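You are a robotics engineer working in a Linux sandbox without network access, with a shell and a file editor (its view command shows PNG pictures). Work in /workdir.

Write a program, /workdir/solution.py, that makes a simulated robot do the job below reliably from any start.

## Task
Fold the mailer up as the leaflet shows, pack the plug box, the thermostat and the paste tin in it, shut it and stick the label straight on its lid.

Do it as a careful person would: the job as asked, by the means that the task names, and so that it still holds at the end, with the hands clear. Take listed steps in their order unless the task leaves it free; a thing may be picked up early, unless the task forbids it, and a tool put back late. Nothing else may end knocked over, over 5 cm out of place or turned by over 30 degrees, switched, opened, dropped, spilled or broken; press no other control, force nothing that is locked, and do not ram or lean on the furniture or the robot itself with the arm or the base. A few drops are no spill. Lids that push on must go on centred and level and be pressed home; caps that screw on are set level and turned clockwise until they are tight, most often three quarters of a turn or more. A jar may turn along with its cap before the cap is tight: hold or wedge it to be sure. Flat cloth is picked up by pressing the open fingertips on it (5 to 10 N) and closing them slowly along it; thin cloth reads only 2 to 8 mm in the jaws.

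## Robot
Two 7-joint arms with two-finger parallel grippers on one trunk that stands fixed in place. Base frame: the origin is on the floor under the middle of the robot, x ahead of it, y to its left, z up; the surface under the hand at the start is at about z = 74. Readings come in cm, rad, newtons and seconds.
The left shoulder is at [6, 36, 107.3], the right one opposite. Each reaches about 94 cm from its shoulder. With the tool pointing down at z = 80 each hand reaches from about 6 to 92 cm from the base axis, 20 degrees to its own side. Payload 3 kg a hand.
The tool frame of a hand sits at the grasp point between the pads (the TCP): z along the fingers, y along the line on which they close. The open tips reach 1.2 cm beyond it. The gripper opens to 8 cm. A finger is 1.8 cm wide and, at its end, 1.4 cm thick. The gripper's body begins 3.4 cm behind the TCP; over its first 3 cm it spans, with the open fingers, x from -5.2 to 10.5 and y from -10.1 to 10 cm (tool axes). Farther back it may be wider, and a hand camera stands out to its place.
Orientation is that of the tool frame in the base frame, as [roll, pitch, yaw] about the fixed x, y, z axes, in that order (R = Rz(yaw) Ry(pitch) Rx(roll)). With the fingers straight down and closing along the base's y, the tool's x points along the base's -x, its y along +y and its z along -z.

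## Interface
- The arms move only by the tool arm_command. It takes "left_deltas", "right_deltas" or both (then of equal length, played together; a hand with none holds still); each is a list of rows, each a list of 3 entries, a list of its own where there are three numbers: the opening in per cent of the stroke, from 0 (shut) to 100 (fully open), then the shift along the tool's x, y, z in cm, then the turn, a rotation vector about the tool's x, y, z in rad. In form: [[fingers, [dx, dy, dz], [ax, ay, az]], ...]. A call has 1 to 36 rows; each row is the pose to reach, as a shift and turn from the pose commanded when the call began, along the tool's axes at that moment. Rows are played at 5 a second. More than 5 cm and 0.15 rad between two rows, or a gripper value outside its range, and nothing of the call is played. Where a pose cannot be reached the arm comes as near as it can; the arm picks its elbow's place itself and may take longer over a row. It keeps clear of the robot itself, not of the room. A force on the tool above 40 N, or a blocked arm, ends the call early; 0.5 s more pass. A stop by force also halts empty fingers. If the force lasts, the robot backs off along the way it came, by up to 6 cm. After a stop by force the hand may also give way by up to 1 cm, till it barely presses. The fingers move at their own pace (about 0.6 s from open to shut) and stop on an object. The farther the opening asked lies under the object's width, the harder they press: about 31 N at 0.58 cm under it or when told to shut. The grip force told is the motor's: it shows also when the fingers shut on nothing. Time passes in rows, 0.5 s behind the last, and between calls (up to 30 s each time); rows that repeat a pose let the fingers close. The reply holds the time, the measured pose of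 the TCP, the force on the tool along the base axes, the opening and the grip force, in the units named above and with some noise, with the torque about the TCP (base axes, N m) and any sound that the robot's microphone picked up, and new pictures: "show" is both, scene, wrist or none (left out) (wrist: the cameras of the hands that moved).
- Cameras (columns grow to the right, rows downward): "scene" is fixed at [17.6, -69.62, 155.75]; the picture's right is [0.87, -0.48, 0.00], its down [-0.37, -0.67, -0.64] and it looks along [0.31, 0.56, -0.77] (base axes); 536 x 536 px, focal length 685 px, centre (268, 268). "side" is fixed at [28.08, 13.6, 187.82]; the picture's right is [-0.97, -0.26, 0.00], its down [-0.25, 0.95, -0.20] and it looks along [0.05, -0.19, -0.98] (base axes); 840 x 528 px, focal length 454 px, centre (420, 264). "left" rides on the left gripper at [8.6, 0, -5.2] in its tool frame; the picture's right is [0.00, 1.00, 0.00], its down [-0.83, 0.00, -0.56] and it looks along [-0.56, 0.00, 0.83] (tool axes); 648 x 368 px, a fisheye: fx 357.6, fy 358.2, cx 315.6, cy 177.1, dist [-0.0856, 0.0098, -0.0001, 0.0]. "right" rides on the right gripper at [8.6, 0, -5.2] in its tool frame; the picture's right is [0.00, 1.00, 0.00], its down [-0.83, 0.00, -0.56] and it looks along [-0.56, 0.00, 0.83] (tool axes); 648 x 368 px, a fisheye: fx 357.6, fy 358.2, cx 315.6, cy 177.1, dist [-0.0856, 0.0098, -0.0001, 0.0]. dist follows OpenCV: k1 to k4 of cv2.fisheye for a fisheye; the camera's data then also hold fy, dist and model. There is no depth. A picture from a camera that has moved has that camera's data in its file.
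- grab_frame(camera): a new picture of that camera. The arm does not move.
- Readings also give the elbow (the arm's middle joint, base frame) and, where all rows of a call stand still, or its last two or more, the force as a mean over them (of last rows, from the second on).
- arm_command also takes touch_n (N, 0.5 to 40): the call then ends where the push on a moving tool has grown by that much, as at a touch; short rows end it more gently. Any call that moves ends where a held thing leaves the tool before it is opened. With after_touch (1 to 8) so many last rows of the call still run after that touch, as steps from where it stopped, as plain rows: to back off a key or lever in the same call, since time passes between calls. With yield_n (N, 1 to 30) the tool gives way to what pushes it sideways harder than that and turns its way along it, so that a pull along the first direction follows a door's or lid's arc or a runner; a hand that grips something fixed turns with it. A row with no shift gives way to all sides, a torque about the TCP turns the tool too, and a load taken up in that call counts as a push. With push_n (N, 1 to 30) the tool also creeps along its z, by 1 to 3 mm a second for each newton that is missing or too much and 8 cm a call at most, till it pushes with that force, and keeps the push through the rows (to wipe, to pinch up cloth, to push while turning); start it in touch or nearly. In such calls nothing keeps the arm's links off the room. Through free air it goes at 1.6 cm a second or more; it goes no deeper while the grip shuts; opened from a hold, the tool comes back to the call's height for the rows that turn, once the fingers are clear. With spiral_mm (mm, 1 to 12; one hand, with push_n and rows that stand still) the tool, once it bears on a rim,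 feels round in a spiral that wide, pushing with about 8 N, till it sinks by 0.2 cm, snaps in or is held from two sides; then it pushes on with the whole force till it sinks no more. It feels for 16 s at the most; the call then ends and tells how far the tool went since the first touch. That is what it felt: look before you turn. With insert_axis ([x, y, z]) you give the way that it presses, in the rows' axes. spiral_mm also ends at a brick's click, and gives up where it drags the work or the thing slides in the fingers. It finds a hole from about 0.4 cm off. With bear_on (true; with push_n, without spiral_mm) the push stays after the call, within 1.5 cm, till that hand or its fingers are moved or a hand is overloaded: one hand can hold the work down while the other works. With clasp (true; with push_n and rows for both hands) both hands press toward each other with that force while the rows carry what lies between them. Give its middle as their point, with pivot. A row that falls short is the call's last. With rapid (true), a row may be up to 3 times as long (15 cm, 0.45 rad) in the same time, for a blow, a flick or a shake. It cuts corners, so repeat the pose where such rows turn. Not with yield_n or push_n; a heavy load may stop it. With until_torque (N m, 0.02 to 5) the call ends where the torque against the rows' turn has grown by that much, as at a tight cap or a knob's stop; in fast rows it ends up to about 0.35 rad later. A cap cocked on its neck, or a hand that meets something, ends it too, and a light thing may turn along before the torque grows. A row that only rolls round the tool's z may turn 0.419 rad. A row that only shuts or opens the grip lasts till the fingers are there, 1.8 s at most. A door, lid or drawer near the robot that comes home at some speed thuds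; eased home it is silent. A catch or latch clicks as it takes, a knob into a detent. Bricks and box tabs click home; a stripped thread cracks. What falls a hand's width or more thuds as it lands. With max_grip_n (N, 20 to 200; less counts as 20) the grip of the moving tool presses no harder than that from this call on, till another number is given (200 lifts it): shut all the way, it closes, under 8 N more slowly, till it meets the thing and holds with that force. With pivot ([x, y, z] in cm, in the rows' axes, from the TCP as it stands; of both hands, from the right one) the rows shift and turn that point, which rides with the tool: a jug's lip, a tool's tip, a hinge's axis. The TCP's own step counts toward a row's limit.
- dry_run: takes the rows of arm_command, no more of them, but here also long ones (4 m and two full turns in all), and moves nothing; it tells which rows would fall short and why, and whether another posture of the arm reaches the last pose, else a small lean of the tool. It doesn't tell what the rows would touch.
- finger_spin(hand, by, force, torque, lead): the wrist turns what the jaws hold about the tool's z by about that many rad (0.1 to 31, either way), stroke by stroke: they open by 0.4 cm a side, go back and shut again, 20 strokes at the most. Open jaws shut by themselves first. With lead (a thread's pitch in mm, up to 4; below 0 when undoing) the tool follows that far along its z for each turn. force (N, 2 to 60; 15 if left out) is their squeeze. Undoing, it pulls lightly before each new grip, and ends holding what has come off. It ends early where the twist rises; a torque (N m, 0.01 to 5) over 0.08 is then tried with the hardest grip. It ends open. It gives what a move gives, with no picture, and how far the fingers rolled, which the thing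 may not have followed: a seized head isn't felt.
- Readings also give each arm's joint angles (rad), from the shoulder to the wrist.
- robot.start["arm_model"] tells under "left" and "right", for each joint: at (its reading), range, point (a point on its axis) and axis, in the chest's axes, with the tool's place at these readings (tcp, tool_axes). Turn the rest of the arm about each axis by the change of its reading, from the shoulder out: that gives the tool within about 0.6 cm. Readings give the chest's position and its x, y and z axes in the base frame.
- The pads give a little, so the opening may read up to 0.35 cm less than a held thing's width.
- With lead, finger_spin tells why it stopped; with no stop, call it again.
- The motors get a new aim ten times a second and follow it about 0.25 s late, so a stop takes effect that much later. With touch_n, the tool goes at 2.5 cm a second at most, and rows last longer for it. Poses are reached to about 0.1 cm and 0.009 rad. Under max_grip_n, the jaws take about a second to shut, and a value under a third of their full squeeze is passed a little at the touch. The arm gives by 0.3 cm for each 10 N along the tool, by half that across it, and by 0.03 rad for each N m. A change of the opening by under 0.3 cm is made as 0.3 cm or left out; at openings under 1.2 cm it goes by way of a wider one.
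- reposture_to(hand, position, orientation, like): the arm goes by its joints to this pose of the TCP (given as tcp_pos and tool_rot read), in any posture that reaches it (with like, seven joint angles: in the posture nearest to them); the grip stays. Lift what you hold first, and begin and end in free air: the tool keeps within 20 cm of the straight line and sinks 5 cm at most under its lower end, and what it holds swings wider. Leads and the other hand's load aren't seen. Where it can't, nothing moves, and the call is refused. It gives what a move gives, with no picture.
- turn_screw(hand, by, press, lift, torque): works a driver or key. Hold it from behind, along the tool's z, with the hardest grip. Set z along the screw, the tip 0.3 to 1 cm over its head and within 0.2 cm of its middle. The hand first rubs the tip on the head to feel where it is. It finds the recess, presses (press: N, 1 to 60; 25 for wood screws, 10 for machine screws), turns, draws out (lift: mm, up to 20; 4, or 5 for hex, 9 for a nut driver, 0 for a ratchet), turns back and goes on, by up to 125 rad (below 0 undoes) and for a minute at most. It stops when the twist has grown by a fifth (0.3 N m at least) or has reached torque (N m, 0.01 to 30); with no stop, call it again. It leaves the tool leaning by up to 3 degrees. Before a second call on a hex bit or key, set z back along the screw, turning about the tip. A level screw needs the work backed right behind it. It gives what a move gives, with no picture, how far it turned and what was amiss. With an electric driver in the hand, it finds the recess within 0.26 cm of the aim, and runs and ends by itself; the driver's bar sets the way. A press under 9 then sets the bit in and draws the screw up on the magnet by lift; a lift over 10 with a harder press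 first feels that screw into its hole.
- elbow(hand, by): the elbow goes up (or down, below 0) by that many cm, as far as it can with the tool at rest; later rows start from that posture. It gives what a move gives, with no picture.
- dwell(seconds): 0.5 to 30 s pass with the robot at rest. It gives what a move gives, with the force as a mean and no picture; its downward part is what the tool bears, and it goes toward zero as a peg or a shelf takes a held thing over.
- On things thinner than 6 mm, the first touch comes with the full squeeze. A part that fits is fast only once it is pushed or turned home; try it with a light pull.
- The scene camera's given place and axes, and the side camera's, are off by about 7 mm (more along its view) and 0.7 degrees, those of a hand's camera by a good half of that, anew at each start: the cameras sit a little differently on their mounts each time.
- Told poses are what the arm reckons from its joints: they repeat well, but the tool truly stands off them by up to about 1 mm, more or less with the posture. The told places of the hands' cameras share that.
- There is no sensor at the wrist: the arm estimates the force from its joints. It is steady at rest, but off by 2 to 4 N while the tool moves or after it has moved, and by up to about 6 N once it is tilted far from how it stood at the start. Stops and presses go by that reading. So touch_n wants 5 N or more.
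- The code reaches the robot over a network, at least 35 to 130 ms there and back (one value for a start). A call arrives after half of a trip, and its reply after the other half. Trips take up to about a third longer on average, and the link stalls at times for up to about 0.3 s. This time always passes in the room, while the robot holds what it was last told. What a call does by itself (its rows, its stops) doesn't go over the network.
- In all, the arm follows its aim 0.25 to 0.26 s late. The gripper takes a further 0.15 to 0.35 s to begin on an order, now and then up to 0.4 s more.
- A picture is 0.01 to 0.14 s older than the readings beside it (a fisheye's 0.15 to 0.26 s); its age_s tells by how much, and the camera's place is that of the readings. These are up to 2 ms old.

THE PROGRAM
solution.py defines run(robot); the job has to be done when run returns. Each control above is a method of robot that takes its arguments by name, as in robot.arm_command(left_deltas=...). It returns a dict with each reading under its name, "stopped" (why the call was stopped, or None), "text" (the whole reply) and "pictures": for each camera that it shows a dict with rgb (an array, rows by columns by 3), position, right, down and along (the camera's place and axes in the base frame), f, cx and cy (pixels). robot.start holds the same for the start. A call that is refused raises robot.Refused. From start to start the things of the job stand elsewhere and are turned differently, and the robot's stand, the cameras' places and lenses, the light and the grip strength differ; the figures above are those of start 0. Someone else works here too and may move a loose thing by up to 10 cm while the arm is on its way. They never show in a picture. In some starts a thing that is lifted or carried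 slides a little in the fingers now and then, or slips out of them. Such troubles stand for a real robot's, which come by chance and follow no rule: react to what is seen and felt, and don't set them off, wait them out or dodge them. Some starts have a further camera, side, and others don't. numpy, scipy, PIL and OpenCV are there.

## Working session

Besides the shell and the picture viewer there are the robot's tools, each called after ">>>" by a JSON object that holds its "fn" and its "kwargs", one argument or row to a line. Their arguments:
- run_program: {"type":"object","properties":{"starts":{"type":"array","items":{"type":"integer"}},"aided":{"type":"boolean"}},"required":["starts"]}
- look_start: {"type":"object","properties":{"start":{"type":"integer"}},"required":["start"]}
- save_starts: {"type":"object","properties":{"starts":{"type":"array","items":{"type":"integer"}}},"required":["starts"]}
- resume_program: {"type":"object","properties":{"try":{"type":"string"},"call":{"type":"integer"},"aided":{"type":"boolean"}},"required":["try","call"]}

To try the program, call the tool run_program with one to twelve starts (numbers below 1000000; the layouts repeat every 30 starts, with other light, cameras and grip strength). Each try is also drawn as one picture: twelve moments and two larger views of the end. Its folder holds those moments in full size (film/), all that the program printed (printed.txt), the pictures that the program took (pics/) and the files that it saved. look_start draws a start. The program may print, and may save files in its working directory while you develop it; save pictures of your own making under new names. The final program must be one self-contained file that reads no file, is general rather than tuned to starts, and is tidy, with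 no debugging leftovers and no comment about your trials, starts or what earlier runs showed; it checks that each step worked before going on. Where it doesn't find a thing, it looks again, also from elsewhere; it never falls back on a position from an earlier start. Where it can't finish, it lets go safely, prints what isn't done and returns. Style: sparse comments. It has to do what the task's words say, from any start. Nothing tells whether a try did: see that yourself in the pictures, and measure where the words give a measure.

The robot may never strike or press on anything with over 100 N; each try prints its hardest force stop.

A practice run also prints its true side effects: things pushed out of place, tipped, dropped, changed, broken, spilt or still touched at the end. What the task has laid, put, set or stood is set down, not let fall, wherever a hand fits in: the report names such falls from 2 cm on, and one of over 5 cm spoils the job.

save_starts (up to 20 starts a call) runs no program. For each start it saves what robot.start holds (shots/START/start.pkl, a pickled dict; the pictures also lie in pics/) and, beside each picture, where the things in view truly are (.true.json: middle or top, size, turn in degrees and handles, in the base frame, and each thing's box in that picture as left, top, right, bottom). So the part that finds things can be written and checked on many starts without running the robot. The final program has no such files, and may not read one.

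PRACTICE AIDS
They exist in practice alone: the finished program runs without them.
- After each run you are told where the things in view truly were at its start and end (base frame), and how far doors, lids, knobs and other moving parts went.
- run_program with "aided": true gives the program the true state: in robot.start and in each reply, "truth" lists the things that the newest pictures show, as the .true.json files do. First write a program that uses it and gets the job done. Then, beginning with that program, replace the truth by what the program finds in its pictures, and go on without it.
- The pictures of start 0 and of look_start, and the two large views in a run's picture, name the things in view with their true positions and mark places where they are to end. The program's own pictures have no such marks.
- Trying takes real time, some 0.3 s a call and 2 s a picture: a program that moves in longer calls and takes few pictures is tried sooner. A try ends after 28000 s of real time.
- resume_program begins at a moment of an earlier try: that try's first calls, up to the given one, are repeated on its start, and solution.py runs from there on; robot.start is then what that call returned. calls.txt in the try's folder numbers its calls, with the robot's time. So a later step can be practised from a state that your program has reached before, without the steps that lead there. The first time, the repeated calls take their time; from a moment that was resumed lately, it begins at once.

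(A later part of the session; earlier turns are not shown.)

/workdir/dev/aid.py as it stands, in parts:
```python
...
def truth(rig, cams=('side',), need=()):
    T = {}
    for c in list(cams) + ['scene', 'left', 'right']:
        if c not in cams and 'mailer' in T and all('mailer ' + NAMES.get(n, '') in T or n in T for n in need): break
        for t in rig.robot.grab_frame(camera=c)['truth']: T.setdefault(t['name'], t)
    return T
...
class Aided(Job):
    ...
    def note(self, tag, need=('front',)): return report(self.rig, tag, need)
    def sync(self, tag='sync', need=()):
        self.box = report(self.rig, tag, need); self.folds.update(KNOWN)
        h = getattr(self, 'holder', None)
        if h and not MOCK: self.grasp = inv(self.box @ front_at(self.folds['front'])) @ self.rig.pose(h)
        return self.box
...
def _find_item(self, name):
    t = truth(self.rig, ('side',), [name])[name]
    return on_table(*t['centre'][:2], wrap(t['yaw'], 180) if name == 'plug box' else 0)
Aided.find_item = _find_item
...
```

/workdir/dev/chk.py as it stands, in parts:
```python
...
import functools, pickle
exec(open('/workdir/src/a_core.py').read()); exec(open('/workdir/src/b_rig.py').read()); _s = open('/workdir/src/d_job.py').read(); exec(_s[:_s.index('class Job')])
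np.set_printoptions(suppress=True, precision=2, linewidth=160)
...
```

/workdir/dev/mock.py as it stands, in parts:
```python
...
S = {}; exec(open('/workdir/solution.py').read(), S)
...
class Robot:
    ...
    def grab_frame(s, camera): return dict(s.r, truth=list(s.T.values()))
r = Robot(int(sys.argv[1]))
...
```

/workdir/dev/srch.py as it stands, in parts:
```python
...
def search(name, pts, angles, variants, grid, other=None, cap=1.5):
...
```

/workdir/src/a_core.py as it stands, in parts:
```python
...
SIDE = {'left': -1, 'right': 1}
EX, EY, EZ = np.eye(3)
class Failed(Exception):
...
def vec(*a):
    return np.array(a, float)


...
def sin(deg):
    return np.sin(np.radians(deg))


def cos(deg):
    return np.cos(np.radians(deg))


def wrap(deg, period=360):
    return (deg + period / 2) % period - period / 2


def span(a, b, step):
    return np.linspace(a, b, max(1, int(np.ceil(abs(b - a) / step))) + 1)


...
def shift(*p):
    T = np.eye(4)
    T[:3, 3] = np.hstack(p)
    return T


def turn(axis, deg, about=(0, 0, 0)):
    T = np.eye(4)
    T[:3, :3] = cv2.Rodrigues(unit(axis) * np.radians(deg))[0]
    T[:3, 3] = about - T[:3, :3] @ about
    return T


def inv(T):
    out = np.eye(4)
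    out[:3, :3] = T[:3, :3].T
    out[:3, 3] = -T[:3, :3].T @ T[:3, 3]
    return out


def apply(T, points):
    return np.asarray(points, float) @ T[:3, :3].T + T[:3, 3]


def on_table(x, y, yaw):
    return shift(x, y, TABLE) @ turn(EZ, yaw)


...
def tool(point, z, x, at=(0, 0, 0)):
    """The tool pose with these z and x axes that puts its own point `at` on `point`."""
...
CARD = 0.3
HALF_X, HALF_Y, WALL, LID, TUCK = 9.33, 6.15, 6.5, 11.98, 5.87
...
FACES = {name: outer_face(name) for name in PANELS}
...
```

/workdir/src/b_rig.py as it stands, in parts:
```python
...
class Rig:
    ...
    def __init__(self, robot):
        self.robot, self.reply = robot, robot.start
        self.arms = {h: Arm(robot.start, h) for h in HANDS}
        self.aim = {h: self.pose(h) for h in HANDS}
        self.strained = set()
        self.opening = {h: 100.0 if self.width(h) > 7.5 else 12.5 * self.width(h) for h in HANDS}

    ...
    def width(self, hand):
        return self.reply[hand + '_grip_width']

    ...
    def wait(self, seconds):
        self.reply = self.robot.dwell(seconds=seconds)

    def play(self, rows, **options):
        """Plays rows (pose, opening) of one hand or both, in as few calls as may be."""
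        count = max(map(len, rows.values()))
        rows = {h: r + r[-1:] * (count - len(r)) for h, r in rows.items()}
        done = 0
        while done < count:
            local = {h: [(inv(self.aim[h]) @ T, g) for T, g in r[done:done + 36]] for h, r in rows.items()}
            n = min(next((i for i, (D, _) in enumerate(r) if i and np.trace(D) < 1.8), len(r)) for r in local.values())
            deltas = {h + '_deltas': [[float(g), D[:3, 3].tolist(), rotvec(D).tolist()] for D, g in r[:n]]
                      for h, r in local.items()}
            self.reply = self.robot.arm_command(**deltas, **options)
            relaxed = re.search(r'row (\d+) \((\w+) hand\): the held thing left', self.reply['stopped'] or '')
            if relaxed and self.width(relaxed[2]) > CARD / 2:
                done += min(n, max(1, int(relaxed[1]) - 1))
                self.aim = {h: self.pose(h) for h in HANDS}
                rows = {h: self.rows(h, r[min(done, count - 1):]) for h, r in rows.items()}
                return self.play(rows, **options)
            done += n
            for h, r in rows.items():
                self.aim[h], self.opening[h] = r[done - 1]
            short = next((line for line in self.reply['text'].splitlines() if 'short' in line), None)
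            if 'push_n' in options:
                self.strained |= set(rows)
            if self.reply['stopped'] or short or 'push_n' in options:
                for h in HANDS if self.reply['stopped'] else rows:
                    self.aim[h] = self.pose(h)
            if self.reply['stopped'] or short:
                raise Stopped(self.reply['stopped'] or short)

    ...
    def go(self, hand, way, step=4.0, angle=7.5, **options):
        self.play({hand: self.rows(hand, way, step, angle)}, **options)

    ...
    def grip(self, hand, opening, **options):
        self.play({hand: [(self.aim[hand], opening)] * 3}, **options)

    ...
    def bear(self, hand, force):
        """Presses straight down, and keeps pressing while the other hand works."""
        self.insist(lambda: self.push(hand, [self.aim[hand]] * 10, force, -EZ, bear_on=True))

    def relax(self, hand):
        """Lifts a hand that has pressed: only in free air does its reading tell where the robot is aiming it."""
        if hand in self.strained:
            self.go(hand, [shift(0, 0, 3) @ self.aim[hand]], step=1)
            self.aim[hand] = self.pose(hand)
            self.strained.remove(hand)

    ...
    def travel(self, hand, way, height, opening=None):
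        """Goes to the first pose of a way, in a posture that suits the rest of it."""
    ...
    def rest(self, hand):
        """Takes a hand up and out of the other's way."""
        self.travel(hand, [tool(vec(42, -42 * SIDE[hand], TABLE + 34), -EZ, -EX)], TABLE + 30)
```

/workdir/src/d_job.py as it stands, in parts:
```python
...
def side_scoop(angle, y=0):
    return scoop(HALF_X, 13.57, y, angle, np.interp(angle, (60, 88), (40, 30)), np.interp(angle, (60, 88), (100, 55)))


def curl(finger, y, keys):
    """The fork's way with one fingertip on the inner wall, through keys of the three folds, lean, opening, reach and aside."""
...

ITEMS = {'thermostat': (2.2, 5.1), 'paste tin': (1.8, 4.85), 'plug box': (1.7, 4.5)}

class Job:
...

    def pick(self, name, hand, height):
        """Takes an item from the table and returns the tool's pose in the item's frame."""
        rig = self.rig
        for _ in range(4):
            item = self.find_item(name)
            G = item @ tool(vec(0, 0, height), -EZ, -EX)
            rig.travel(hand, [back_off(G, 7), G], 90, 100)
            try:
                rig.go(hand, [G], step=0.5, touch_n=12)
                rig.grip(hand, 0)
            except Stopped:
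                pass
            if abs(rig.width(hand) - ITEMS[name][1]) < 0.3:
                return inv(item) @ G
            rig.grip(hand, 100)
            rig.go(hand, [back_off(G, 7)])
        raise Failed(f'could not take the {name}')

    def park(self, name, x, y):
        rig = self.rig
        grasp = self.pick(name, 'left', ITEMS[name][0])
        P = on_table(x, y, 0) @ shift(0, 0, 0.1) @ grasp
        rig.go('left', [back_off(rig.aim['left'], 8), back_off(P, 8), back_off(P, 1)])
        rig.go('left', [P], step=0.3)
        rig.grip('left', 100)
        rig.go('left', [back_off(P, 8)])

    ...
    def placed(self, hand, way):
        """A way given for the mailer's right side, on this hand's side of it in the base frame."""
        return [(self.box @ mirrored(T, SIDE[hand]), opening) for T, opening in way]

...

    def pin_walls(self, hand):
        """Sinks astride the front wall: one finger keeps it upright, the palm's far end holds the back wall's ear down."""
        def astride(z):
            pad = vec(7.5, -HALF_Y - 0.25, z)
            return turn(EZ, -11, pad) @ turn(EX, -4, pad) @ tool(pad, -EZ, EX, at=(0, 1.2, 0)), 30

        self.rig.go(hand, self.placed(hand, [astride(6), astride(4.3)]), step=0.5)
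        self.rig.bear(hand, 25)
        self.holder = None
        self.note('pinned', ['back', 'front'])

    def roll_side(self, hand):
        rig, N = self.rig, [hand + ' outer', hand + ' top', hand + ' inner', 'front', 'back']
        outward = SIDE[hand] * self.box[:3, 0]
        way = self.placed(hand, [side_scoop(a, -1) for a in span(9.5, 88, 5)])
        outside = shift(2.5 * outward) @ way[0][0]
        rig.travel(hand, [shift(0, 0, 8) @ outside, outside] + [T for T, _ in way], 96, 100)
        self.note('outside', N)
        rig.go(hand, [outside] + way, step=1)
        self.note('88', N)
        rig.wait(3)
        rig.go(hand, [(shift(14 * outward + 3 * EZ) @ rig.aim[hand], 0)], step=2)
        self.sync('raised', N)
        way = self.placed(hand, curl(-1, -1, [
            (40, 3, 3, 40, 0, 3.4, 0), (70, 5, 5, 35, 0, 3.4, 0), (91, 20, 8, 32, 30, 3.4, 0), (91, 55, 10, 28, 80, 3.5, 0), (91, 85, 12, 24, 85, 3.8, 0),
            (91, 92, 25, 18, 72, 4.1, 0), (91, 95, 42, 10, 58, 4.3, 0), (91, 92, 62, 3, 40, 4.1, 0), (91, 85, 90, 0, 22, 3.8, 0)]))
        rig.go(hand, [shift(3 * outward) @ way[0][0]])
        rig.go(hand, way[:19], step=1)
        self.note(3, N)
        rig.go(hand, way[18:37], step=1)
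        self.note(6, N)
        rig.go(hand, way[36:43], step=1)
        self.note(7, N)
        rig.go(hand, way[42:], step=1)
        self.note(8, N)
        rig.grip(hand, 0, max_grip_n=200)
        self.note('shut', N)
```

>>> {"fn": "resume_program", "kwargs": {
  "try": "071_start15",
  "call": 232,
  "aided": true
}}

```text
start 15: the program ran to its end; ended at 449 s after 18 calls; force stops 0; side effects: order box front is still touched; order box left back ear is still touched; picture: runs/072_start15/film.png
truly, at the start (base frame, cm): mailer middle [54.0, -5.3, 74.1], turned -83.0 degrees; plug box middle [47.8, 32.7, 74.9], turned -22.0 degrees; mailer inside top [54.4, -5.3, 74.3], turned -83.0 degrees; thermostat middle [82.0, 23.6, 76.2], turned 160.0 degrees; paste tin middle [58.5, 25.8, 75.2], turned 167.0 degrees; label middle [64.7, -35.7, 81.5], turned -121.0 degrees; label feeder middle [66.9, -37.0, 77.7], turned -121.0 degrees; mailer left inner wall middle [51.6, 14.3, 74.1], turned to 0.0 degrees (shut 90.0, open 0.0); mailer right inner wall middle [56.4, -24.9, 74.1], turned to 0.0 degrees (shut 90.0, open 0.0); mailer right wall top middle [56.0, -21.4, 74.1], turned to 0.0 degrees (shut 90.0, open 0.0); mailer right outer wall middle [55.5, -17.8, 74.1], turned to 0.0 degrees (shut 90.0, open 0.0); mailer right back ear middle [64.6, -15.9, 74.1], turned to 0.0 degrees (shut 90.0, open 0.0); mailer left wall top middle [52.1, 10.8, 74.1], turned to 0.0 degrees (shut 90.0, open 0.0); mailer left outer wall middle [52.5, 7.2, 74.1], turned to 0.0 degrees (shut 90.0, open 0.0); mailer right front ear middle [46.2, -18.1, 74.1], turned to -0.0 degrees (shut 90.0, open 0.0); mailer right lid wing middle [73.9, -13.6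, 74.1], turned to 0.0 degrees (shut 90.0, open 0.0)
truly, at the end (base frame, cm): mailer middle [52.5, 7.0, 74.1], turned -93.0 degrees; plug box middle [46.0, 54.0, 74.9], turned 0.0 degrees; mailer inside top [52.9, 7.0, 74.3], turned -93.0 degrees; thermostat middle [66.0, 54.0, 76.2], turned 160.0 degrees; paste tin middle [57.0, 54.0, 75.2], turned 167.0 degrees; label middle [64.7, -35.7, 81.5], turned -121.0 degrees; mailer right inner wall middle [52.0, -1.6, 77.5], turned to 90.7 degrees (shut 90.0, open 0.0); mailer right outer wall middle [52.0, -2.3, 77.4], turned to 89.6 degrees (shut 90.0, open 0.0); mailer right wall top middle [52.0, -2.0, 80.7], turned to 88.7 degrees (shut 90.0, open 0.0); mailer right front ear middle [48.4, -1.8, 77.4], turned to 89.5 degrees (shut 90.0, open 0.0); mailer left front ear middle [49.5, 16.7, 77.4], turned to 78.3 degrees (shut 90.0, open 0.0); mailer front wall middle [46.2, 7.4, 77.4], turned to 87.0 degrees (shut 90.0, open 0.0); mailer left outer wall middle [53.2, 19.4, 75.2], turned to 18.3 degrees (shut 90.0, open 0.0); mailer left back ear middle [56.6, 16.2, 77.4], turned to 80.6 degrees (shut 90.0, open 0.0); mailer left wall top middle [53.4, 22.8, 76.3], turned to 1.0 degrees (shut 90.0, open 0.0); mailer right lid wing middle [58.5, -4.0, 86.7], turned to 0.3 degrees (shut 90.0, open 0.0)
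truly, parts that move: mailer left inner wall turns from 90 (shut) to 0 (open) degrees: 0 at the start, 0 to 0 on the way, 0 at the end; mailer right inner wall turns from 90 (shut) to 0 (open) degrees: 0 at the start, 0 to 109.1 on the way, 90.7 at the end; mailer right wall top turns from 90 (shut) to 0 (open) degrees: 0 at the start, 0 to 88.7 on the way, 88.7 at the end; mailer right outer wall turns from 90 (shut) to 0 (open) degrees: 0 at the start, 0 to 90.4 on the way, 89.6 at the end; mailer right back ear turns from 90 (shut) to 0 (open) degrees: 0 at the start, 0 to 0 on the way, 0 at the end; mailer left wall top turns from 90 (shut) to 0 (open) degrees: 0 at the start, 0 to 1 on the way, 1 at the end; mailer left outer wall turns from 90 (shut) to 0 (open) degrees: 0 at the start, 0 to 18.3 on the way, 18.3 at the end; mailer right front ear turns from 90 (shut) to 0 (open) degrees: -0 at the start, -0 to 90 on the way, 89.5 at the end
resume: box [52.5  7. ] -93.4 z-0.05 t0 |front=87 back=88 LFE=78 LBE=81 LO=18 RFE=90 RO=89 RT=82 RI=86 | l [-7.09 -5.55  3.14] F[ 1 -4 26] w2.40 | r [ 8.73 -0.97  3.47] F[-4 -1  2] w2.26
clock: 438.9
left_tcp_pos: [47.39, 14.44, 77.14]
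left_tool_rot: [-3.112, 0.007, 1.74]
left_wrist_force: [-3.6, 0.2, 25.8]
left_mean force: [-3.7, -0.34, 25.9]
left_still pressing with: 25
left_torque: [0.26, -0.68, -0.01]
left_grip_width: 2.4
left_grasp_force: 0.3
left_joint angles: [0.283, 0.422, 0.161, 2.459, -0.147, 0.29, -0.831]
left_elbow: [25.22, 29.1, 132.79]
right_tcp_pos: [50.97, -1.92, 77.58]
right_tool_rot: [-3.138, 0.0, 3.084]
right_wrist_force: [-0.4, -4.1, 6.2]
right_mean force: [-0.26, -1.15, 5.01]
right_torque: [-0.18, 0.03, 0.06]
right_grip_width: 0.91
right_grasp_force: 28.2
right_joint angles: [0.995, 0.6, -0.316, 2.121, 0.389, 0.478, 0.438]
right_elbow: [21.39, -17.02, 128.9]
right joints allow a turn about the tool's z of: [0.0, -5.061]
chest position: [-0.06, -0.03, 107.3]
chest axes: [[1.0, 0.0, 0.0006], [0.0, 1.0, 0.0003], [-0.0006, -0.0003, 1.0]]
shut: box [52.5  7. ] -93.4 z-0.05 t0 |front=87 back=88 RO=90 RT=71 RI=109 | l [-7.12 -5.55  3.14] F[ 0 -4 26] w2.40 | r [ 9.   -0.99  3.58] F[4 0 6] w0.91
open: box [52.5  7. ] -93.4 z-0.05 t0 |front=87 back=88 RO=90 RT=78 RI=101 | l [-7.13 -5.55  3.14] F[ 0 -4 26] w2.40 | r [ 9.03 -1.05  3.62] F[-2 -1  0] w1.61
down: box [52.5  7. ] -93.4 z-0.05 t0 |front=87 back=88 RO=90 RT=81 RI=99 | l [-7.13 -5.55  3.14] F[ 0 -4 26] w2.40 | r [ 8.69 -0.99  3.45] F[ 1 -2  6] w1.61 <heard: click, click>
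down: box [52.5  7. ] -93.4 z-0.05 t0 |front=87 back=88 RO=90 RT=81 RI=99 | l [-7.13 -5.54  3.14] F[ 0 -3 26] w2.40 | r [ 8.68 -0.97  3.44] F[ 1 -3 10] w1.61
down: box [52.5  7. ] -93.4 z-0.05 t0 |front=87 back=88 RO=90 RT=84 RI=95 | l [-7.13 -5.54  3.14] F[ 0 -3 26] w2.39 | r [ 8.67 -0.97  3.4 ] F[ 2 -4 13] w1.62
down: box [52.5  7. ] -93.4 z-0.05 t0 |front=87 back=88 RO=90 RT=89 RI=91 | l [-7.13 -5.54  3.14] F[ 0 -3 25] w2.39 | r [ 8.64 -0.95  3.36] F[ 3 -6 18] w1.64
clock: 447.3
left_tcp_pos: [47.4, 14.45, 77.14]
left_tool_rot: [-3.111, 0.007, 1.74]
left_wrist_force: [-2.6, -0.2, 25.3]
left_still pressing with: 25
left_torque: [0.29, -0.67, -0.01]
left_grip_width
up: box [52.5  7. ] -93.4 z-0.05 t0 |front=87 RO=90 RT=89 RI=91 | l [-7.13 -5.54  3.14] F[ 0 -4 26] w2.40 | r [ 8.77 -1.04  4.63] F[-2 -2  1] w1.61
```

```bash
cd /workdir
python - <<'E'
import re
p='src/d_job.py'; s=open(p).read()
i=s.index("    def pin_walls(self, hand):")
s=s[:i]+'''    def pin_walls(self, hand):
        """Sinks astride the front wall: one finger keeps it upright, the palm's far end holds the back wall's ear down."""
        def astride(z):
            pad = vec(7.5 if hand == self.holder else 6.9, -HALF_Y - 0.25, z)
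            return turn(EZ, -11, pad) @ turn(EX, -4, pad) @ tool(pad, -EZ, EX, at=(0, 1.2, 0)), 30

        way = self.placed(hand, [astride(9), astride(6), astride(4.3)])
        if hand != self.holder:
            self.rig.travel(hand, [T for T, _ in way], 90, 30)
        self.rig.go(hand, way[1:], step=0.5)
        self.rig.bear(hand, 25)
        self.holder = None
        self.note('pinned', ['back', 'front'])

    def roll_side(self, hand):
        rig, N = self.rig, [hand + ' outer', hand + ' top', hand + ' inner', 'front', 'back']
        outward = SIDE[hand] * self.box[:3, 0]
        way = self.placed(hand, [side_scoop(a, -1) for a in span(9.5, 88, 5)])
        outside = shift(2.5 * outward) @ way[0][0]
        rig.travel(hand, [shift(0, 0, 8) @ outside, outside] + [T for T, _ in way], 96, 100)
        rig.go(hand, [outside] + way, step=1)
        self.note('88', N)
        rig.wait(3)
        rig.go(hand, [(shift(14 * outward + 3 * EZ) @ rig.aim[hand], 0)], step=2)
        self.sync('raised', N)
        way = self.placed(hand, curl(-1, -1, [
            (40, 3, 3, 40, 0, 3.4, 0), (70, 5, 5, 35, 0, 3.4, 0), (91, 20, 8, 32, 30, 3.4, 0), (91, 55, 10, 28, 80, 3.5, 0), (91, 85, 12, 24, 85, 3.8, 0),
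            (91, 92, 25, 18, 72, 4.1, 0), (91, 95, 42, 10, 58, 4.3, 0), (91, 92, 62, 3, 40, 4.1, 0), (91, 85, 85, 0, 28, 4.0, 0)]))
        rig.go(hand, [shift(3 * outward) @ way[0][0]])
        rig.go(hand, way, step=1)
        self.note('curled', N)
        self.latch_side(hand)

    def latch_side(self, hand):
        """Squeezes the double wall till its tabs stand over their slots, and presses them home with the palm."""
        rig, N = self.rig, [hand + ' outer', hand + ' top', hand + ' inner']

        def astride(x, z, opening):
            return self.placed(hand, [(tool(vec(x, -1, z), -EZ, -EY), opening)])

        for _ in range(3):
            rig.go(hand, astride(8.8, 3.5, 28), step=0.2)
            rig.grip(hand, 0, max_grip_n=200)
            self.note('shut', N)
            if rig.width(hand) < 1.15:
                break
        rig.heard = ''
        rig.go(hand, astride(8.95, 3.55, 20) * 3)
        rig.go(hand, astride(8.95, 2.7, 20) * 3, step=0.06)
        self.note('pressed', N)
        rig.go(hand, astride(8.95, 9, 35), step=1)
        if 'click' not in rig.heard:
            raise Failed(f'the {hand} wall did not click home')

    def pack(self, name, hand):
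        rig = self.rig
        height, _, lean, x, y, drop = ITEMS[name]
        grasp = self.pick(name, hand, height, lean)
        P = self.box @ shift(x, y, CARD + drop) @ grasp
        above = shift(0, 0, 7.5) @ P
        rig.go(hand, [shift(0, 0, 12) @ rig.aim[hand]])
        rig.wait(1); print('weight', rig.reply[hand + '_mean force'])
        rig.travel(hand, [shift(-5 * self.box[:3, 1] + 4 * EZ) @ above, above, P], 90)
        rig.go(hand, [above], step=2)
        rig.go(hand, [P], step=0.6)
        self.note('in', ['lid'])
        rig.grip(hand, 12.5 * (rig.width(hand) + 0.6))
        rig.wait(1); print('weight', rig.reply[hand + '_mean force'])
        rig.go(hand, [above, shift(-5 * self.box[:3, 1] + 4 * EZ) @ above], step=1.5)
'''
s=s.replace("ITEMS = {'thermostat': (2.2, 5.1), 'paste tin': (1.8, 4.85), 'plug box': (1.7, 4.5)}",
"""ITEMS = {'thermostat': (4.0, 5.1, 9, 2.2, 2.4, 0.05), 'plug box': (2.0, 4.5, 0, -3.2, 0.3, 1.3),
         'paste tin': (2.6, 4.85, 0, 3.0, -3.0, 0.7)}""")
s=s.replace("def pick(self, name, hand, height):","def pick(self, name, hand, height, lean=0):")
s=s.replace("G = item @ tool(vec(0, 0, height), -EZ, -EX)","G = item @ tool(vec(0, 0, height), vec(0, sin(lean), -cos(lean)), -EY)")
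s=s.replace("P = on_table(x, y, 0) @ shift(0, 0, 0.1) @ grasp","P = on_table(x, y, -90) @ shift(0, 0, 0.1) @ grasp")
open(p,'w').write(s)
p='src/b_rig.py'; s=open(p).read()
s=s.replace("        self.strained = set()\n","        self.strained, self.heard = set(), ''\n")
s=s.replace("            relaxed = re.search(","            self.heard += ''.join(re.findall('heard:.*', self.reply['text']))\n            relaxed = re.search(")
open(p,'w').write(s)
p='dev/aid.py'; s=open(p).read()
s=s.replace("wrap(t['yaw'], 180) if name == 'plug box' else 0)","wrap(t['yaw'], 180) - 90 if name == 'plug box' else -90)")
open(p,'w').write(s)
E
cat > dev/h7.py <<'E'

def run(robot):
    J = Aided(robot); rig = J.rig; J.holder = None; rig.strained = {'left'}
    J.sync('resume', ['front', 'back'])
    rig.go('right', [shift(0, 0, 6) @ rig.aim['right']])
    rig.relax('left'); rig.go('left', [shift(0, 0, 4) @ rig.aim['left']]); rig.rest('left')
    J.sync('free', ['front', 'back', 'left back ear', 'left front ear'])
    J.pin_walls('right')
    J.roll_side('left')
    rig.relax('right'); rig.go('right', [shift(0, 0, 4) @ rig.aim['right']]); rig.rest('right')
    J.sync('box', ['front', 'back', 'left inner', 'lid'])
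    for name in ITEMS:
        J.pack(name, 'left')
        J.sync(name, ['lid'])
        T = truth(rig, ('left',))
        for n in ITEMS:
            if n in T: print(n, apply(inv(J.box), T[n]['centre']), T[n].get('tilt'))
E
cat dev/mock.py; grep -v grab runs/072_start15/calls.txt | tail -3
```

```text
"""kinematic stand-in for the robot: python dev/mock.py START [yaw x y]"""
import sys, pickle, json, glob, copy, numpy as np
from scipy.spatial.transform import Rotation
S = {}; exec(open('/workdir/solution.py').read(), S)
S['MOCK'] = True; SEEN = set(); FACES = {n: S['outer_face'](n, .8) + (0, 0, .15) for n in S['PANELS']}
class Robot:
    class Refused(Exception): pass
    def __init__(s, n):
        s.start = pickle.load(open(f'/workdir/shots/{n}/start.pkl', 'rb')); s.T = {}
        for f in glob.glob(f'/workdir/shots/{n}/pics/*.true.json'):
            for t in json.load(open(f))['things']: s.T.setdefault(t['name'], t)
        s.T = {k: v for k, v in s.T.items() if 'now' not in v}
        s.arms = {h: S['Arm'](s.start, h) for h in S['HANDS']}; s.r = dict(s.start); s.n = 0; s.t = 0
        s.q = {h: np.array(s.start[h + '_joint angles']) for h in s.arms}; s.P = {}
        for h in s.arms:
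            s.P[h] = S['shift'](s.start[h + '_tcp_pos']); s.P[h][:3, :3] = Rotation.from_euler('xyz', s.start[h + '_tool_rot']).as_matrix()
    def arm_command(s, **a):
        s.n += 1; rows = {h: a[h + '_deltas'] for h in s.arms if h + '_deltas' in a}; P0 = dict(s.P); worst = 99; notes = {}
        for i in range(len(next(iter(rows.values())))):
            s.t += .2
            for h, r in rows.items():
                g, d, w = r[i]; D = S['shift'](d); D[:3, :3] = Rotation.from_rotvec(w).as_matrix(); T = P0[h] @ D
                E = S['inv'](s.P[h]) @ T; assert np.linalg.norm(E[:3, 3]) <= 5 and np.linalg.norm(S['rotvec'](E)) <= .15 and 0 <= g <= 100 and len(r) <= 36
                q = s.arms[h].solve(T, s.q[h])
                if q is None:
                    if s.n not in SEEN: print('  mock: call', s.n, h, 'unreachable', T[:3, 3], s.q[h]); SEEN.add(s.n)
                else: s.q[h] = q
                s.P[h] = T; s.r[h + "_grip_width"] = max(.3, g * .08)
                if i % 2 or i == len(r) - 1: s.check(h, T, g, notes)
            A, B = (s.arms[h].balls(s.q[h]) for h in s.arms)
            worst = min(worst, (np.linalg.norm(A[:, None, :3] - B[None, :, :3], axis=2) - A[:, None, 3] - B[None, :, 3]).min())
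            hh = S['box_distance'](S['apply'](S['inv'](s.P['left']) @ s.P['right'], S['box_points'](S['hand_boxes'](100)[6:], 2)), S['hand_boxes'](100)[6:]).min()
            if hh < 1.5: notes['hands'] = min(hh, notes.get('hands', 9))
        if worst < 2.5: notes['arms'] = worst
        if notes: print('  mock: call', s.n, [f.name for f in __import__('traceback').extract_stack() if f.filename == '<string>' and f.name not in ('play', '_heard', 'go', '<lambda>', 'push', 'insist', 'grip')][-2:], ' '.join('%s %.1f' % kv for kv in notes.items()))
        for h in s.arms:
            s.r[h + '_tcp_pos'] = s.P[h][:3, 3].tolist(); s.r[h + '_tool_rot'] = Rotation.from_matrix(s.P[h][:3, :3]).as_euler('xyz').tolist(); s.r[h + '_joint angles'] = s.q[h].tolist()
        s.r['stopped'] = None; s.r['text'] = ''; return dict(s.r)
    def check(s, h, T, g, notes):
        boxes = np.vstack([S['hand_boxes'](g), [((-4.2, -4.2, -29), (4.2, 4.2, -10.4))]]); d = {}
        corners = S['apply'](T, S['box_points'](boxes, 2.5)); d['table'] = S['apply'](T, S['box_points'](boxes[6:], 99))[:, 2].min() - 74
        d['tips'] = corners[:, 2].min() - 74 + .45
        f = s.T.get('label feeder')
        if f: d['feeder'] = S['box_distance'](S['apply'](S['inv'](S['on_table'](*f['centre'][:2], f['yaw'])), corners), np.array([((-6, -8.5, 0), (6, 6, 7.5))])).min() - 1
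        J = S.get('JOB')
        if J:
            F = S['panel_frames'](J.folds)
            for n, P in FACES.items(): d[n] = S['box_distance'](S['apply'](S['inv'](T) @ J.box @ F[n], P), boxes[6:]).min()
        for k, v in d.items():
            if v < .5: notes[h[0] + ':' + k] = min(v, notes.get(h[0] + ':' + k, 9))
    def dwell(s, seconds): s.t += seconds; return dict(s.r)
    def grab_frame(s, camera): return dict(s.r, truth=list(s.T.values()))
r = Robot(int(sys.argv[1]))
if __import__('os').environ.get('FROM'):
    r.start = pickle.load(open(__import__('os').environ['FROM'], 'rb')); r.r = dict(r.start)
    for h in r.arms:
        r.q[h] = np.array(r.start[h + '_joint angles']); r.P[h] = S['shift'](r.start[h + '_tcp_pos']); r.P[h][:3, :3] = Rotation.from_euler('xyz', r.start[h + '_tool_rot']).as_matrix()
if len(sys.argv) > 2: r.T['mailer'].update(yaw=float(sys.argv[2]), centre=[float(sys.argv[3]), float(sys.argv[4]), 74.1])
S['KNOWN'].update(json.loads(__import__('os').environ.get('FOLDS', '{}')))
def report(rig, *a, **k):
    if getattr(r, 'synced', 0): S['KNOWN'].clear(); return S['JOB'].box
    r.synced = 1; return S['true_box'](r.T)
S['report'] = report
_t = S['Rig'].touch
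S['Rig'].touch = lambda self, hand, way, step, force=5: (self.go(hand, S['between'](self.aim[hand], way[-1], np.linalg.norm(way[-1][:3,3]-self.aim[hand][:3,3])/1.9)[:1], step), True)[1]
S['run'](r); print('mock ok', r.n, 'calls', round(r.t), 's')
242 445.9 s arm_command
244 447.3 s arm_command
246 448.8 s arm_command
```

```bash
cd /workdir && python - <<'E'
p='dev/mock.py'; s=open(p).read()
s=s.replace("""s.r['stopped'] = None; s.r['text'] = ''; return dict(s.r)""","""fr = sys._getframe()
        while fr:
            if fr.f_code.co_name == 'pick' and g == 0: s.r[fr.f_locals['hand'] + '_grip_width'] = S['ITEMS'][fr.f_locals['name']][1]
            fr = fr.f_back
        s.r['left_mean force'] = s.r['right_mean force'] = 0
        s.r['stopped'] = None; s.r['text'] = 'heard: click'; return dict(s.r)""")
s=s.replace("S['KNOWN'].update(json","""if __import__('os').environ.get('PARKED'):
    for n, x in (('plug box', 46), ('paste tin', 57), ('thermostat', 66)): r.T[n].update(centre=[x, 54, 75], yaw=0)
S['KNOWN'].update(json""")
s=s.replace("def grab_frame(s, camera): return dict(s.r, truth=list(s.T.values()))","def grab_frame(s, camera): return dict(s.r, truth=list(s.T.values()))")
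open(p,'w').write(s)
E
PARKED=1 FROM=runs/072_start15/resume.pkl FOLDS='{"front":88,"back":88,"left front ear":80,"right front ear":90,"left back ear":80,"right back ear":90,"left outer":17,"right outer":90,"right top":90,"right inner":90}' ./mk h7 15 -93.4 52.5 7.0
```

```text
  mock: call 1 ['run'] hands 0.7 arms 2.3
  mock: call 2 ['run', 'relax'] hands 0.7 arms 2.3
  mock: call 3 ['run'] hands 0.7 arms 1.6
  mock: call 4 ['rest', 'travel'] hands 0.7 arms 1.9
  mock: call 6 ['run', 'pin_walls'] r:right outer 0.3 r:right top 0.3 r:right inner 0.3
  mock: call 7 ['pin_walls', 'bear'] r:right outer 0.3 r:right top 0.3 r:right inner 0.3
  mock: call 14 ['run', 'roll_side'] hands 0.5 arms -0.4
  mock: call 15 ['roll_side', 'latch_side'] hands 0.7 arms -0.5
  mock: call 16 ['roll_side', 'latch_side'] hands 0.7 arms -0.5
  mock: call 17 ['roll_side', 'latch_side'] hands 0.8 arms -0.4
  mock: call 18 ['roll_side', 'latch_side'] hands 0.8 l:left front ear 0.3 arms -0.4
  mock: call 19 ['roll_side', 'latch_side'] hands 0.8 arms -0.4
  mock: call 20 ['run', 'relax'] hands 0.9 arms 0.2
  mock: call 21 ['run'] hands 0.8 arms 0.4
  mock: call 22 ['rest', 'travel'] hands 1.4 arms 0.2
  mock: call 28 ['run', 'pack'] l:lid 0.1 l:tuck 0.2
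  mock: call 29 ['run', 'pack'] l:lid -0.2 l:tuck 0.4 l:front 0.4
  mock: call 30 ['run', 'pack'] l:front 0.4 l:lid -0.2
  mock: call 31 ['run', 'pack'] l:lid -0.0 l:tuck 0.4
  mock: call 47 ['run', 'pack'] l:right outer 0.4 l:right top 0.4 l:right inner 0.4
  mock: call 48 ['run', 'pack'] l:right outer 0.4 l:right top 0.4 l:right inner 0.4
mock ok 49 calls 108 s
```

>>> {"fn": "resume_program", "kwargs": {
  "try": "072_start15",
  "call": 246,
  "aided": true
}}

```text
start 15: the program crashed; ended at 463 s after 14 calls; force stops 1, the hardest at 52 N; side effects: order box front is still touched; picture: runs/073_start15/film.png
truly, at the start (base frame, cm): mailer middle [54.0, -5.3, 74.1], turned -83.0 degrees; plug box middle [47.8, 32.7, 74.9], turned -22.0 degrees; mailer inside top [54.4, -5.3, 74.3], turned -83.0 degrees; thermostat middle [82.0, 23.6, 76.2], turned 160.0 degrees; paste tin middle [58.5, 25.8, 75.2], turned 167.0 degrees; label middle [64.7, -35.7, 81.5], turned -121.0 degrees; label feeder middle [66.9, -37.0, 77.7], turned -121.0 degrees; mailer left inner wall middle [51.6, 14.3, 74.1], turned to 0.0 degrees (shut 90.0, open 0.0); mailer right inner wall middle [56.4, -24.9, 74.1], turned to 0.0 degrees (shut 90.0, open 0.0); mailer right wall top middle [56.0, -21.4, 74.1], turned to 0.0 degrees (shut 90.0, open 0.0); mailer right outer wall middle [55.5, -17.8, 74.1], turned to 0.0 degrees (shut 90.0, open 0.0); mailer right back ear middle [64.6, -15.9, 74.1], turned to 0.0 degrees (shut 90.0, open 0.0); mailer left wall top middle [52.1, 10.8, 74.1], turned to 0.0 degrees (shut 90.0, open 0.0); mailer left outer wall middle [52.5, 7.2, 74.1], turned to 0.0 degrees (shut 90.0, open 0.0); mailer right front ear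 middle [46.2, -18.1, 74.1], turned to -0.0 degrees (shut 90.0, open 0.0); mailer right lid wing middle [73.9, -13.6, 74.1], turned to 0.0 degrees (shut 90.0, open 0.0)
truly, at the end (base frame, cm): mailer middle [52.5, 7.1, 74.1], turned -93.0 degrees; plug box middle [46.0, 54.0, 74.9], turned 0.0 degrees; mailer inside top [52.9, 7.1, 74.3], turned -93.0 degrees; thermostat middle [66.0, 54.0, 76.2], turned 160.0 degrees; paste tin middle [57.0, 54.0, 75.2], turned 167.0 degrees; label middle [64.7, -35.7, 81.5], turned -121.0 degrees; mailer right wall top middle [51.9, -1.9, 80.7], turned to 88.4 degrees (shut 90.0, open 0.0); mailer right inner wall middle [52.0, -1.5, 77.5], turned to 91.0 degrees (shut 90.0, open 0.0); mailer right outer wall middle [51.9, -2.2, 77.4], turned to 89.6 degrees (shut 90.0, open 0.0); mailer front wall middle [46.3, 7.5, 77.4], turned to 89.8 degrees (shut 90.0, open 0.0); mailer right lid wing middle [58.2, -3.8, 86.7], turned to 0.3 degrees (shut 90.0, open 0.0); mailer back wall middle [58.6, 6.8, 77.4], turned to 89.2 degrees (shut 90.0, open 0.0); mailer lid middle [58.8, 6.8, 86.6], turned to -0.1 degrees (shut 90.0, open 0.0); mailer left front ear middle [49.5, 16.9, 77.3], turned to 78.0 degrees (shut 90.0, open 0.0); mailer left back ear middle [56.5, 16.4, 77.3], turned to 79.4 degrees (shut 90.0, open 0.0); mailer tuck flap middle [58.9, 6.8, 95.5], turned to 0.5 degrees (shut 90.0, open 0.0)
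truly, parts that move: mailer left inner wall turns from 90 (shut) to 0 (open) degrees: 0 at the start, 0 to 0 on the way, 0 at the end; mailer right inner wall turns from 90 (shut) to 0 (open) degrees: 0 at the start, 0 to 109.1 on the way, 91 at the end; mailer right wall top turns from 90 (shut) to 0 (open) degrees: 0 at the start, 0 to 88.7 on the way, 88.4 at the end; mailer right outer wall turns from 90 (shut) to 0 (open) degrees: 0 at the start, 0 to 90.4 on the way, 89.6 at the end; mailer right back ear turns from 90 (shut) to 0 (open) degrees: 0 at the start, 0 to 0 on the way, 0 at the end; mailer left wall top turns from 90 (shut) to 0 (open) degrees: 0 at the start, 0 to 1 on the way, 1 at the end; mailer left outer wall turns from 90 (shut) to 0 (open) degrees: 0 at the start, 0 to 18.3 on the way, 18.3 at the end; mailer right front ear turns from 90 (shut) to 0 (open) degrees: -0 at the start, -0 to 90 on the way, 89.5 at the end
resume: box [52.5  7. ] -93.4 z-0.05 t0 |front=87 LFE=78 LBE=81 LO=18 RFE=90 RO=90 RT=89 RI=91 | l [-7.13 -5.54  3.14] F[ 0 -4 26] w2.40 | r [ 8.79 -1.04  4.63] F[-2 -2  1] w1.61
free: box [52.5  7.1] -93.4 z-0.05 t0 |front=88 back=89 LFE=78 | r [ 8.89 -1.   10.58] F[-2 -1  1] w1.61
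Traceback (most recent call last):
  File "solution.py", line 868, in run
    J.pin_walls('right')
    ~~~~~~~~~~~^^^^^^^^^
  File "solution.py", line 737, in pin_walls
    self.rig.go(hand, way[1:], step=0.5)
    ~~~~~~~~~~~^^^^^^^^^^^^^^^^^^^^^^^^^
  File "solution.py", line 368, in go
    self.play({hand: self.rows(hand, way, step, angle)}, **options)
    ~~~~~~~~~^^^^^^^^^^^^^^^^^^^^^^^^^^^^^^^^^^^^^^^^^^^^^^^^^^^^^^
  File "solution.py", line 807, in _heard
    try: return _play(self, *a, **k)
                ~~~~~^^^^^^^^^^^^^^^
  File "solution.py", line 355, in play
    raise Stopped(self.reply['stopped'] or short)
<run_path>.Stopped: stopped in row 8 (right hand): the force on the tool passed its limit at 52 N (the readings are from after the stop); the commanded pose is now the measured one
```

```bash
cd /workdir && python - <<'E'
p='src/d_job.py'; s=open(p).read()
s=s.replace("pad = vec(7.5 if hand == self.holder else 6.9, -HALF_Y - 0.25, z)","pad = vec(7.5, -HALF_Y - 0.25, z)")
s=s.replace("""        way = self.placed(hand, [astride(9), astride(6), astride(4.3)])
        if hand != self.holder:
            self.rig.travel(hand, [T for T, _ in way], 90, 30)
        self.rig.go(hand, way[1:], step=0.5)
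""","""        self.rig.go(hand, self.placed(hand, [astride(6), astride(4.3)]), step=0.5)
""")
s=s.replace("    def roll_side(self, hand):","""    def hold_box(self, hand):
        \"\"\"Bears on a finished side wall with the palm, the fingers astride the front wall.\"\"\"
        way = self.placed(hand, [(tool(vec(6.9, -5.7, z), -EZ, EX), 30) for z in (9, 4.1)])
        self.rig.travel(hand, [T for T, _ in way], 90, 30)
        self.rig.go(hand, way, step=0.8)
        self.rig.bear(hand, 25)
        self.note('held', ['back', 'front'])

    def roll_side(self, hand):""")
open(p,'w').write(s)
p='dev/mock.py'; s=open(p).read()
s=s.replace("for n, P in FACES.items(): d[n] = S['box_distance'](S['apply'](S['inv'](T) @ J.box @ F[n], P), boxes[6:]).min()","""for n, P in FACES.items(): d[n] = S['box_distance'](S['apply'](S['inv'](T) @ J.box @ F[n], P), boxes[6:]).min()
            if __import__('os').environ.get('FINGERS'):
                for n, P in FACES.items(): d['f ' + n] = S['box_distance'](S['apply'](S['inv'](T) @ J.box @ F[n], P), boxes[:6]).min() + .3""")
open(p,'w').write(s)
E
sed -i "s/J.pin_walls('right')/J.hold_box('right')/" dev/h7.py
FINGERS=1 PARKED=1 FROM=runs/072_start15/resume.pkl FOLDS='{"front":88,"back":88,"left front ear":80,"right front ear":90,"left back ear":80,"right back ear":90,"left outer":17,"right outer":90,"right top":90,"right inner":90}' ./mk h7 15 -93.4 52.5 7.0 | grep -v "roll_side\|latch"
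```

```text
  mock: call 1 ['run'] hands 0.7 arms 2.3
  mock: call 2 ['run', 'relax'] hands 0.7 l:f front 0.4 arms 2.3
  mock: call 3 ['run'] hands 0.7 arms 1.6
  mock: call 4 ['rest', 'travel'] hands 0.7 arms 1.9
  mock: call 20 ['run', 'relax'] hands 0.5 arms 1.7
  mock: call 21 ['run'] hands 0.5 arms 1.6
  mock: call 22 ['rest', 'travel'] hands 1.1 arms 1.1
  mock: call 28 ['run', 'pack'] l:lid 0.1 l:tuck 0.2
  mock: call 29 ['run', 'pack'] l:lid -0.2 l:tuck 0.4 l:front 0.4
  mock: call 30 ['run', 'pack'] l:front 0.4 l:lid -0.2
  mock: call 31 ['run', 'pack'] l:lid -0.0 l:tuck 0.4
  mock: call 47 ['run', 'pack'] l:right outer 0.4 l:right top 0.4 l:right inner 0.4
  mock: call 48 ['run', 'pack'] l:right outer 0.4 l:right top 0.4 l:right inner 0.4
mock ok 49 calls 108 s
```

>>> {"fn": "resume_program", "kwargs": {
  "try": "072_start15",
  "call": 246,
  "aided": true
}}

```text
start 15: the program crashed; ended at 515 s after 45 calls; force stops 0; side effects: order box front is still touched; picture: runs/074_start15/film.png
truly, at the start (base frame, cm): mailer middle [54.0, -5.3, 74.1], turned -83.0 degrees; plug box middle [47.8, 32.7, 74.9], turned -22.0 degrees; mailer inside top [54.4, -5.3, 74.3], turned -83.0 degrees; thermostat middle [82.0, 23.6, 76.2], turned 160.0 degrees; paste tin middle [58.5, 25.8, 75.2], turned 167.0 degrees; label middle [64.7, -35.7, 81.5], turned -121.0 degrees; label feeder middle [66.9, -37.0, 77.7], turned -121.0 degrees; mailer left inner wall middle [51.6, 14.3, 74.1], turned to 0.0 degrees (shut 90.0, open 0.0); mailer right inner wall middle [56.4, -24.9, 74.1], turned to 0.0 degrees (shut 90.0, open 0.0); mailer right wall top middle [56.0, -21.4, 74.1], turned to 0.0 degrees (shut 90.0, open 0.0); mailer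 right outer wall middle [55.5, -17.8, 74.1], turned to 0.0 degrees (shut 90.0, open 0.0); mailer right back ear middle [64.6, -15.9, 74.1], turned to 0.0 degrees (shut 90.0, open 0.0); mailer left wall top middle [52.1, 10.8, 74.1], turned to 0.0 degrees (shut 90.0, open 0.0); mailer left outer wall middle [52.5, 7.2, 74.1], turned to 0.0 degrees (shut 90.0, open 0.0); mailer right front ear middle [46.2, -18.1, 74.1], turned to -0.0 degrees (shut 90.0, open 0.0); mailer right lid wing middle [73.9, -13.6, 74.1], turned to 0.0 degrees (shut 90.0, open 0.0)
truly, at the end (base frame, cm): mailer middle [52.7, 7.2, 74.2], turned -93.0 degrees; plug box middle [46.0, 54.0, 74.9], turned 0.0 degrees; thermostat middle [66.0, 54.0, 76.2], turned 160.0 degrees; paste tin middle [57.0, 54.0, 75.2], turned 167.0 degrees; label middle [64.7, -35.7, 81.5], turned -121.0 degrees; mailer left wall top middle [53.1, 16.3, 80.7], turned to 89.0 degrees (shut 90.0, open 0.0); mailer left inner wall middle [53.1, 15.9, 77.5], turned to 90.3 degrees (shut 90.0, open 0.0); mailer left outer wall middle [53.2, 16.6, 77.5], turned to 89.6 degrees (shut 90.0, open 0.0); mailer right inner wall middle [52.2, -1.4, 77.5], turned to 91.1 degrees (shut 90.0, open 0.0); mailer right outer wall middle [52.1, -2.1, 77.5], turned to 89.6 degrees (shut 90.0, open 0.0); mailer front wall middle [46.4, 7.6, 77.4], turned to 88.7 degrees (shut 90.0, open 0.0); mailer right wall top middle [52.1, -1.8, 80.7], turned to 88.3 degrees (shut 90.0, open 0.0); mailer left lid wing middle [59.4, 17.5, 86.9], turned to 0.4 degrees (shut 90.0, open 0.0); mailer right back ear middle [55.6, -1.9, 77.4], turned to 89.5 degrees (shut 90.0, open 0.0); mailer lid middle [58.8, 6.9, 86.8], turned to 0.2 degrees (shut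 90.0, open 0.0); mailer back wall middle [58.8, 6.9, 77.6], turned to 89.2 degrees (shut 90.0, open 0.0)
truly, parts that move: mailer left inner wall turns from 90 (shut) to 0 (open) degrees: 0 at the start, 0 to 99.7 on the way, 90.3 at the end; mailer right inner wall turns from 90 (shut) to 0 (open) degrees: 0 at the start, 0 to 91.1 on the way, 91.1 at the end; mailer right wall top turns from 90 (shut) to 0 (open) degrees: 0 at the start, 0 to 88.7 on the way, 88.3 at the end; mailer right outer wall turns from 90 (shut) to 0 (open) degrees: 0 at the start, 0 to 89.6 on the way, 89.6 at the end; mailer right back ear turns from 90 (shut) to 0 (open) degrees: 0 at the start, 0 to 89.5 on the way, 89.5 at the end; mailer left wall top turns from 90 (shut) to 0 (open) degrees: 0 at the start, 0 to 97 on the way, 89 at the end; mailer left outer wall turns from 90 (shut) to 0 (open) degrees: 0 at the start, 0 to 90.3 on the way, 89.6 at the end; mailer right front ear turns from 90 (shut) to 0 (open) degrees: -0 at the start, -0 to 89.5 on the way, 89.5 at the end
resume: box [52.5  7. ] -93.4 z-0.05 t0 |front=87 LFE=78 LBE=81 LO=18 RFE=90 RO=90 RT=89 RI=91 | l [-7.13 -5.54  3.14] F[ 0 -4 26] w2.40 | r [ 8.79 -1.04  4.63] F[-2 -2  1] w1.61
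free: box [52.5  7.1] -93.4 z-0.05 t0 |front=88 back=89 LFE=78 | r [ 8.87 -0.98 10.59] F[ 0 -1  2] w1.61
held: box [52.5  7.1] -93.4 z0.05 t0 |front=89 back=89 | r [ 6.77 -5.47  3.19] F[ 5 -4 26] w2.41
88: box [52.6  7.2] -93.4 z0.05 t0 |front=89 LFE=89 LO=84 LT=5 LI=5 | l [-8.5  -1.12 14.57] F[ 1  0 -2] w4.45 | r [ 6.79 -5.53  3.18] F[ 1 -3 25] w2.41
raised: box [52.6  7.2] -93.4 z0.05 t0 |front=89 back=87 LFE=86 LT=1 LI=1 RBE=90 | l [-22.54  -1.09  17.63] F[ 2 -1 -3] w0.00 | r [ 6.77 -5.53  3.18] F[ 2 -2 24] w2.41
curled: box [52.6  7.3] -92.9 z0.05 t0 |front=89 back=87 LFE=90 LBE=90 LO=89 LT=97 LI=65 | l [-8.48 -0.95  4.05] F[ 8 -2  2] w2.33 | r [ 6.75 -5.56  3.17] F[-2 -1 24] w2.41
shut: box [52.6  7.3] -92.9 z-0.05 t0 |LO=89 LT=85 LI=80 | l [-8.59 -0.88  3.94] F[ 3 -1  7] w1.90 | r [ 6.73 -5.56  3.17] F[-2 -1 24] w2.41
shut: box [52.7  7.2] -93.4 z0.05 t0 |LO=90 LT=81 LI=100 | l [-9.05 -1.04  4.01] F[-5  0  1] w0.94 | r [ 6.81 -5.59  3.18] F[ 2 -2 25] w2.41 <heard: click, click>
pressed: box [52.7  7.2] -93.4 z-0.05 t0 |back=89 LO=90 LT=89 LI=90 | l [-8.89 -1.01  3.36] F[ 1 -5 17] w1.63 | r [ 6.8  -5.56  3.19] F[ 1  0 24] w2.41
Traceback (most recent call last):
  File "solution.py", line 874, in run
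    J.roll_side('left')
    ~~~~~~~~~~~^^^^^^^^
  File "solution.py", line 764, in roll_side
    self.latch_side(hand)
    ~~~~~~~~~~~~~~~^^^^^^
  File "solution.py", line 785, in latch_side
    raise Failed(f'the {hand} wall did not click home')
<run_path>.Failed: the left wall did not click home
```

```bash
cd /workdir && python - <<'E'
p='src/d_job.py'; s=open(p).read()
s=s.replace("""        for _ in range(3):
            rig.go(hand, astride(8.8, 3.5, 28), step=0.2)""","""        rig.heard = ''
        for _ in range(5):
            rig.go(hand, astride(8.8, 3.5, 28), step=0.2)""")
s=s.replace("""                break
        rig.heard = ''
""","""                break
""")
open(p,'w').write(s)
E
cat > dev/h8.py <<'E'

def run(robot):
    J = Aided(robot); rig = J.rig; J.holder = None; rig.strained = {'right'}
    J.sync('resume', ['front', 'back'])
    rig.go('left', [shift(0, 0, 4) @ rig.aim['left']])
    rig.relax('right'); rig.go('right', [shift(0, 0, 4) @ rig.aim['right']]); rig.rest('right')
    J.sync('box', ['front', 'back', 'left inner', 'lid'])
    for name in ITEMS:
        J.pack(name, 'left')
        J.sync(name, ['lid'])
        T = truth(rig, ('left',))
        for n in ITEMS:
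            if n in T: print(n, apply(inv(J.box), T[n]['centre']), T[n].get('tilt'))
E
./mk h8; grep -v grab runs/074_start15/calls.txt | tail -2
```

```text
289 513.1 s arm_command
291 515.2 s arm_command
```

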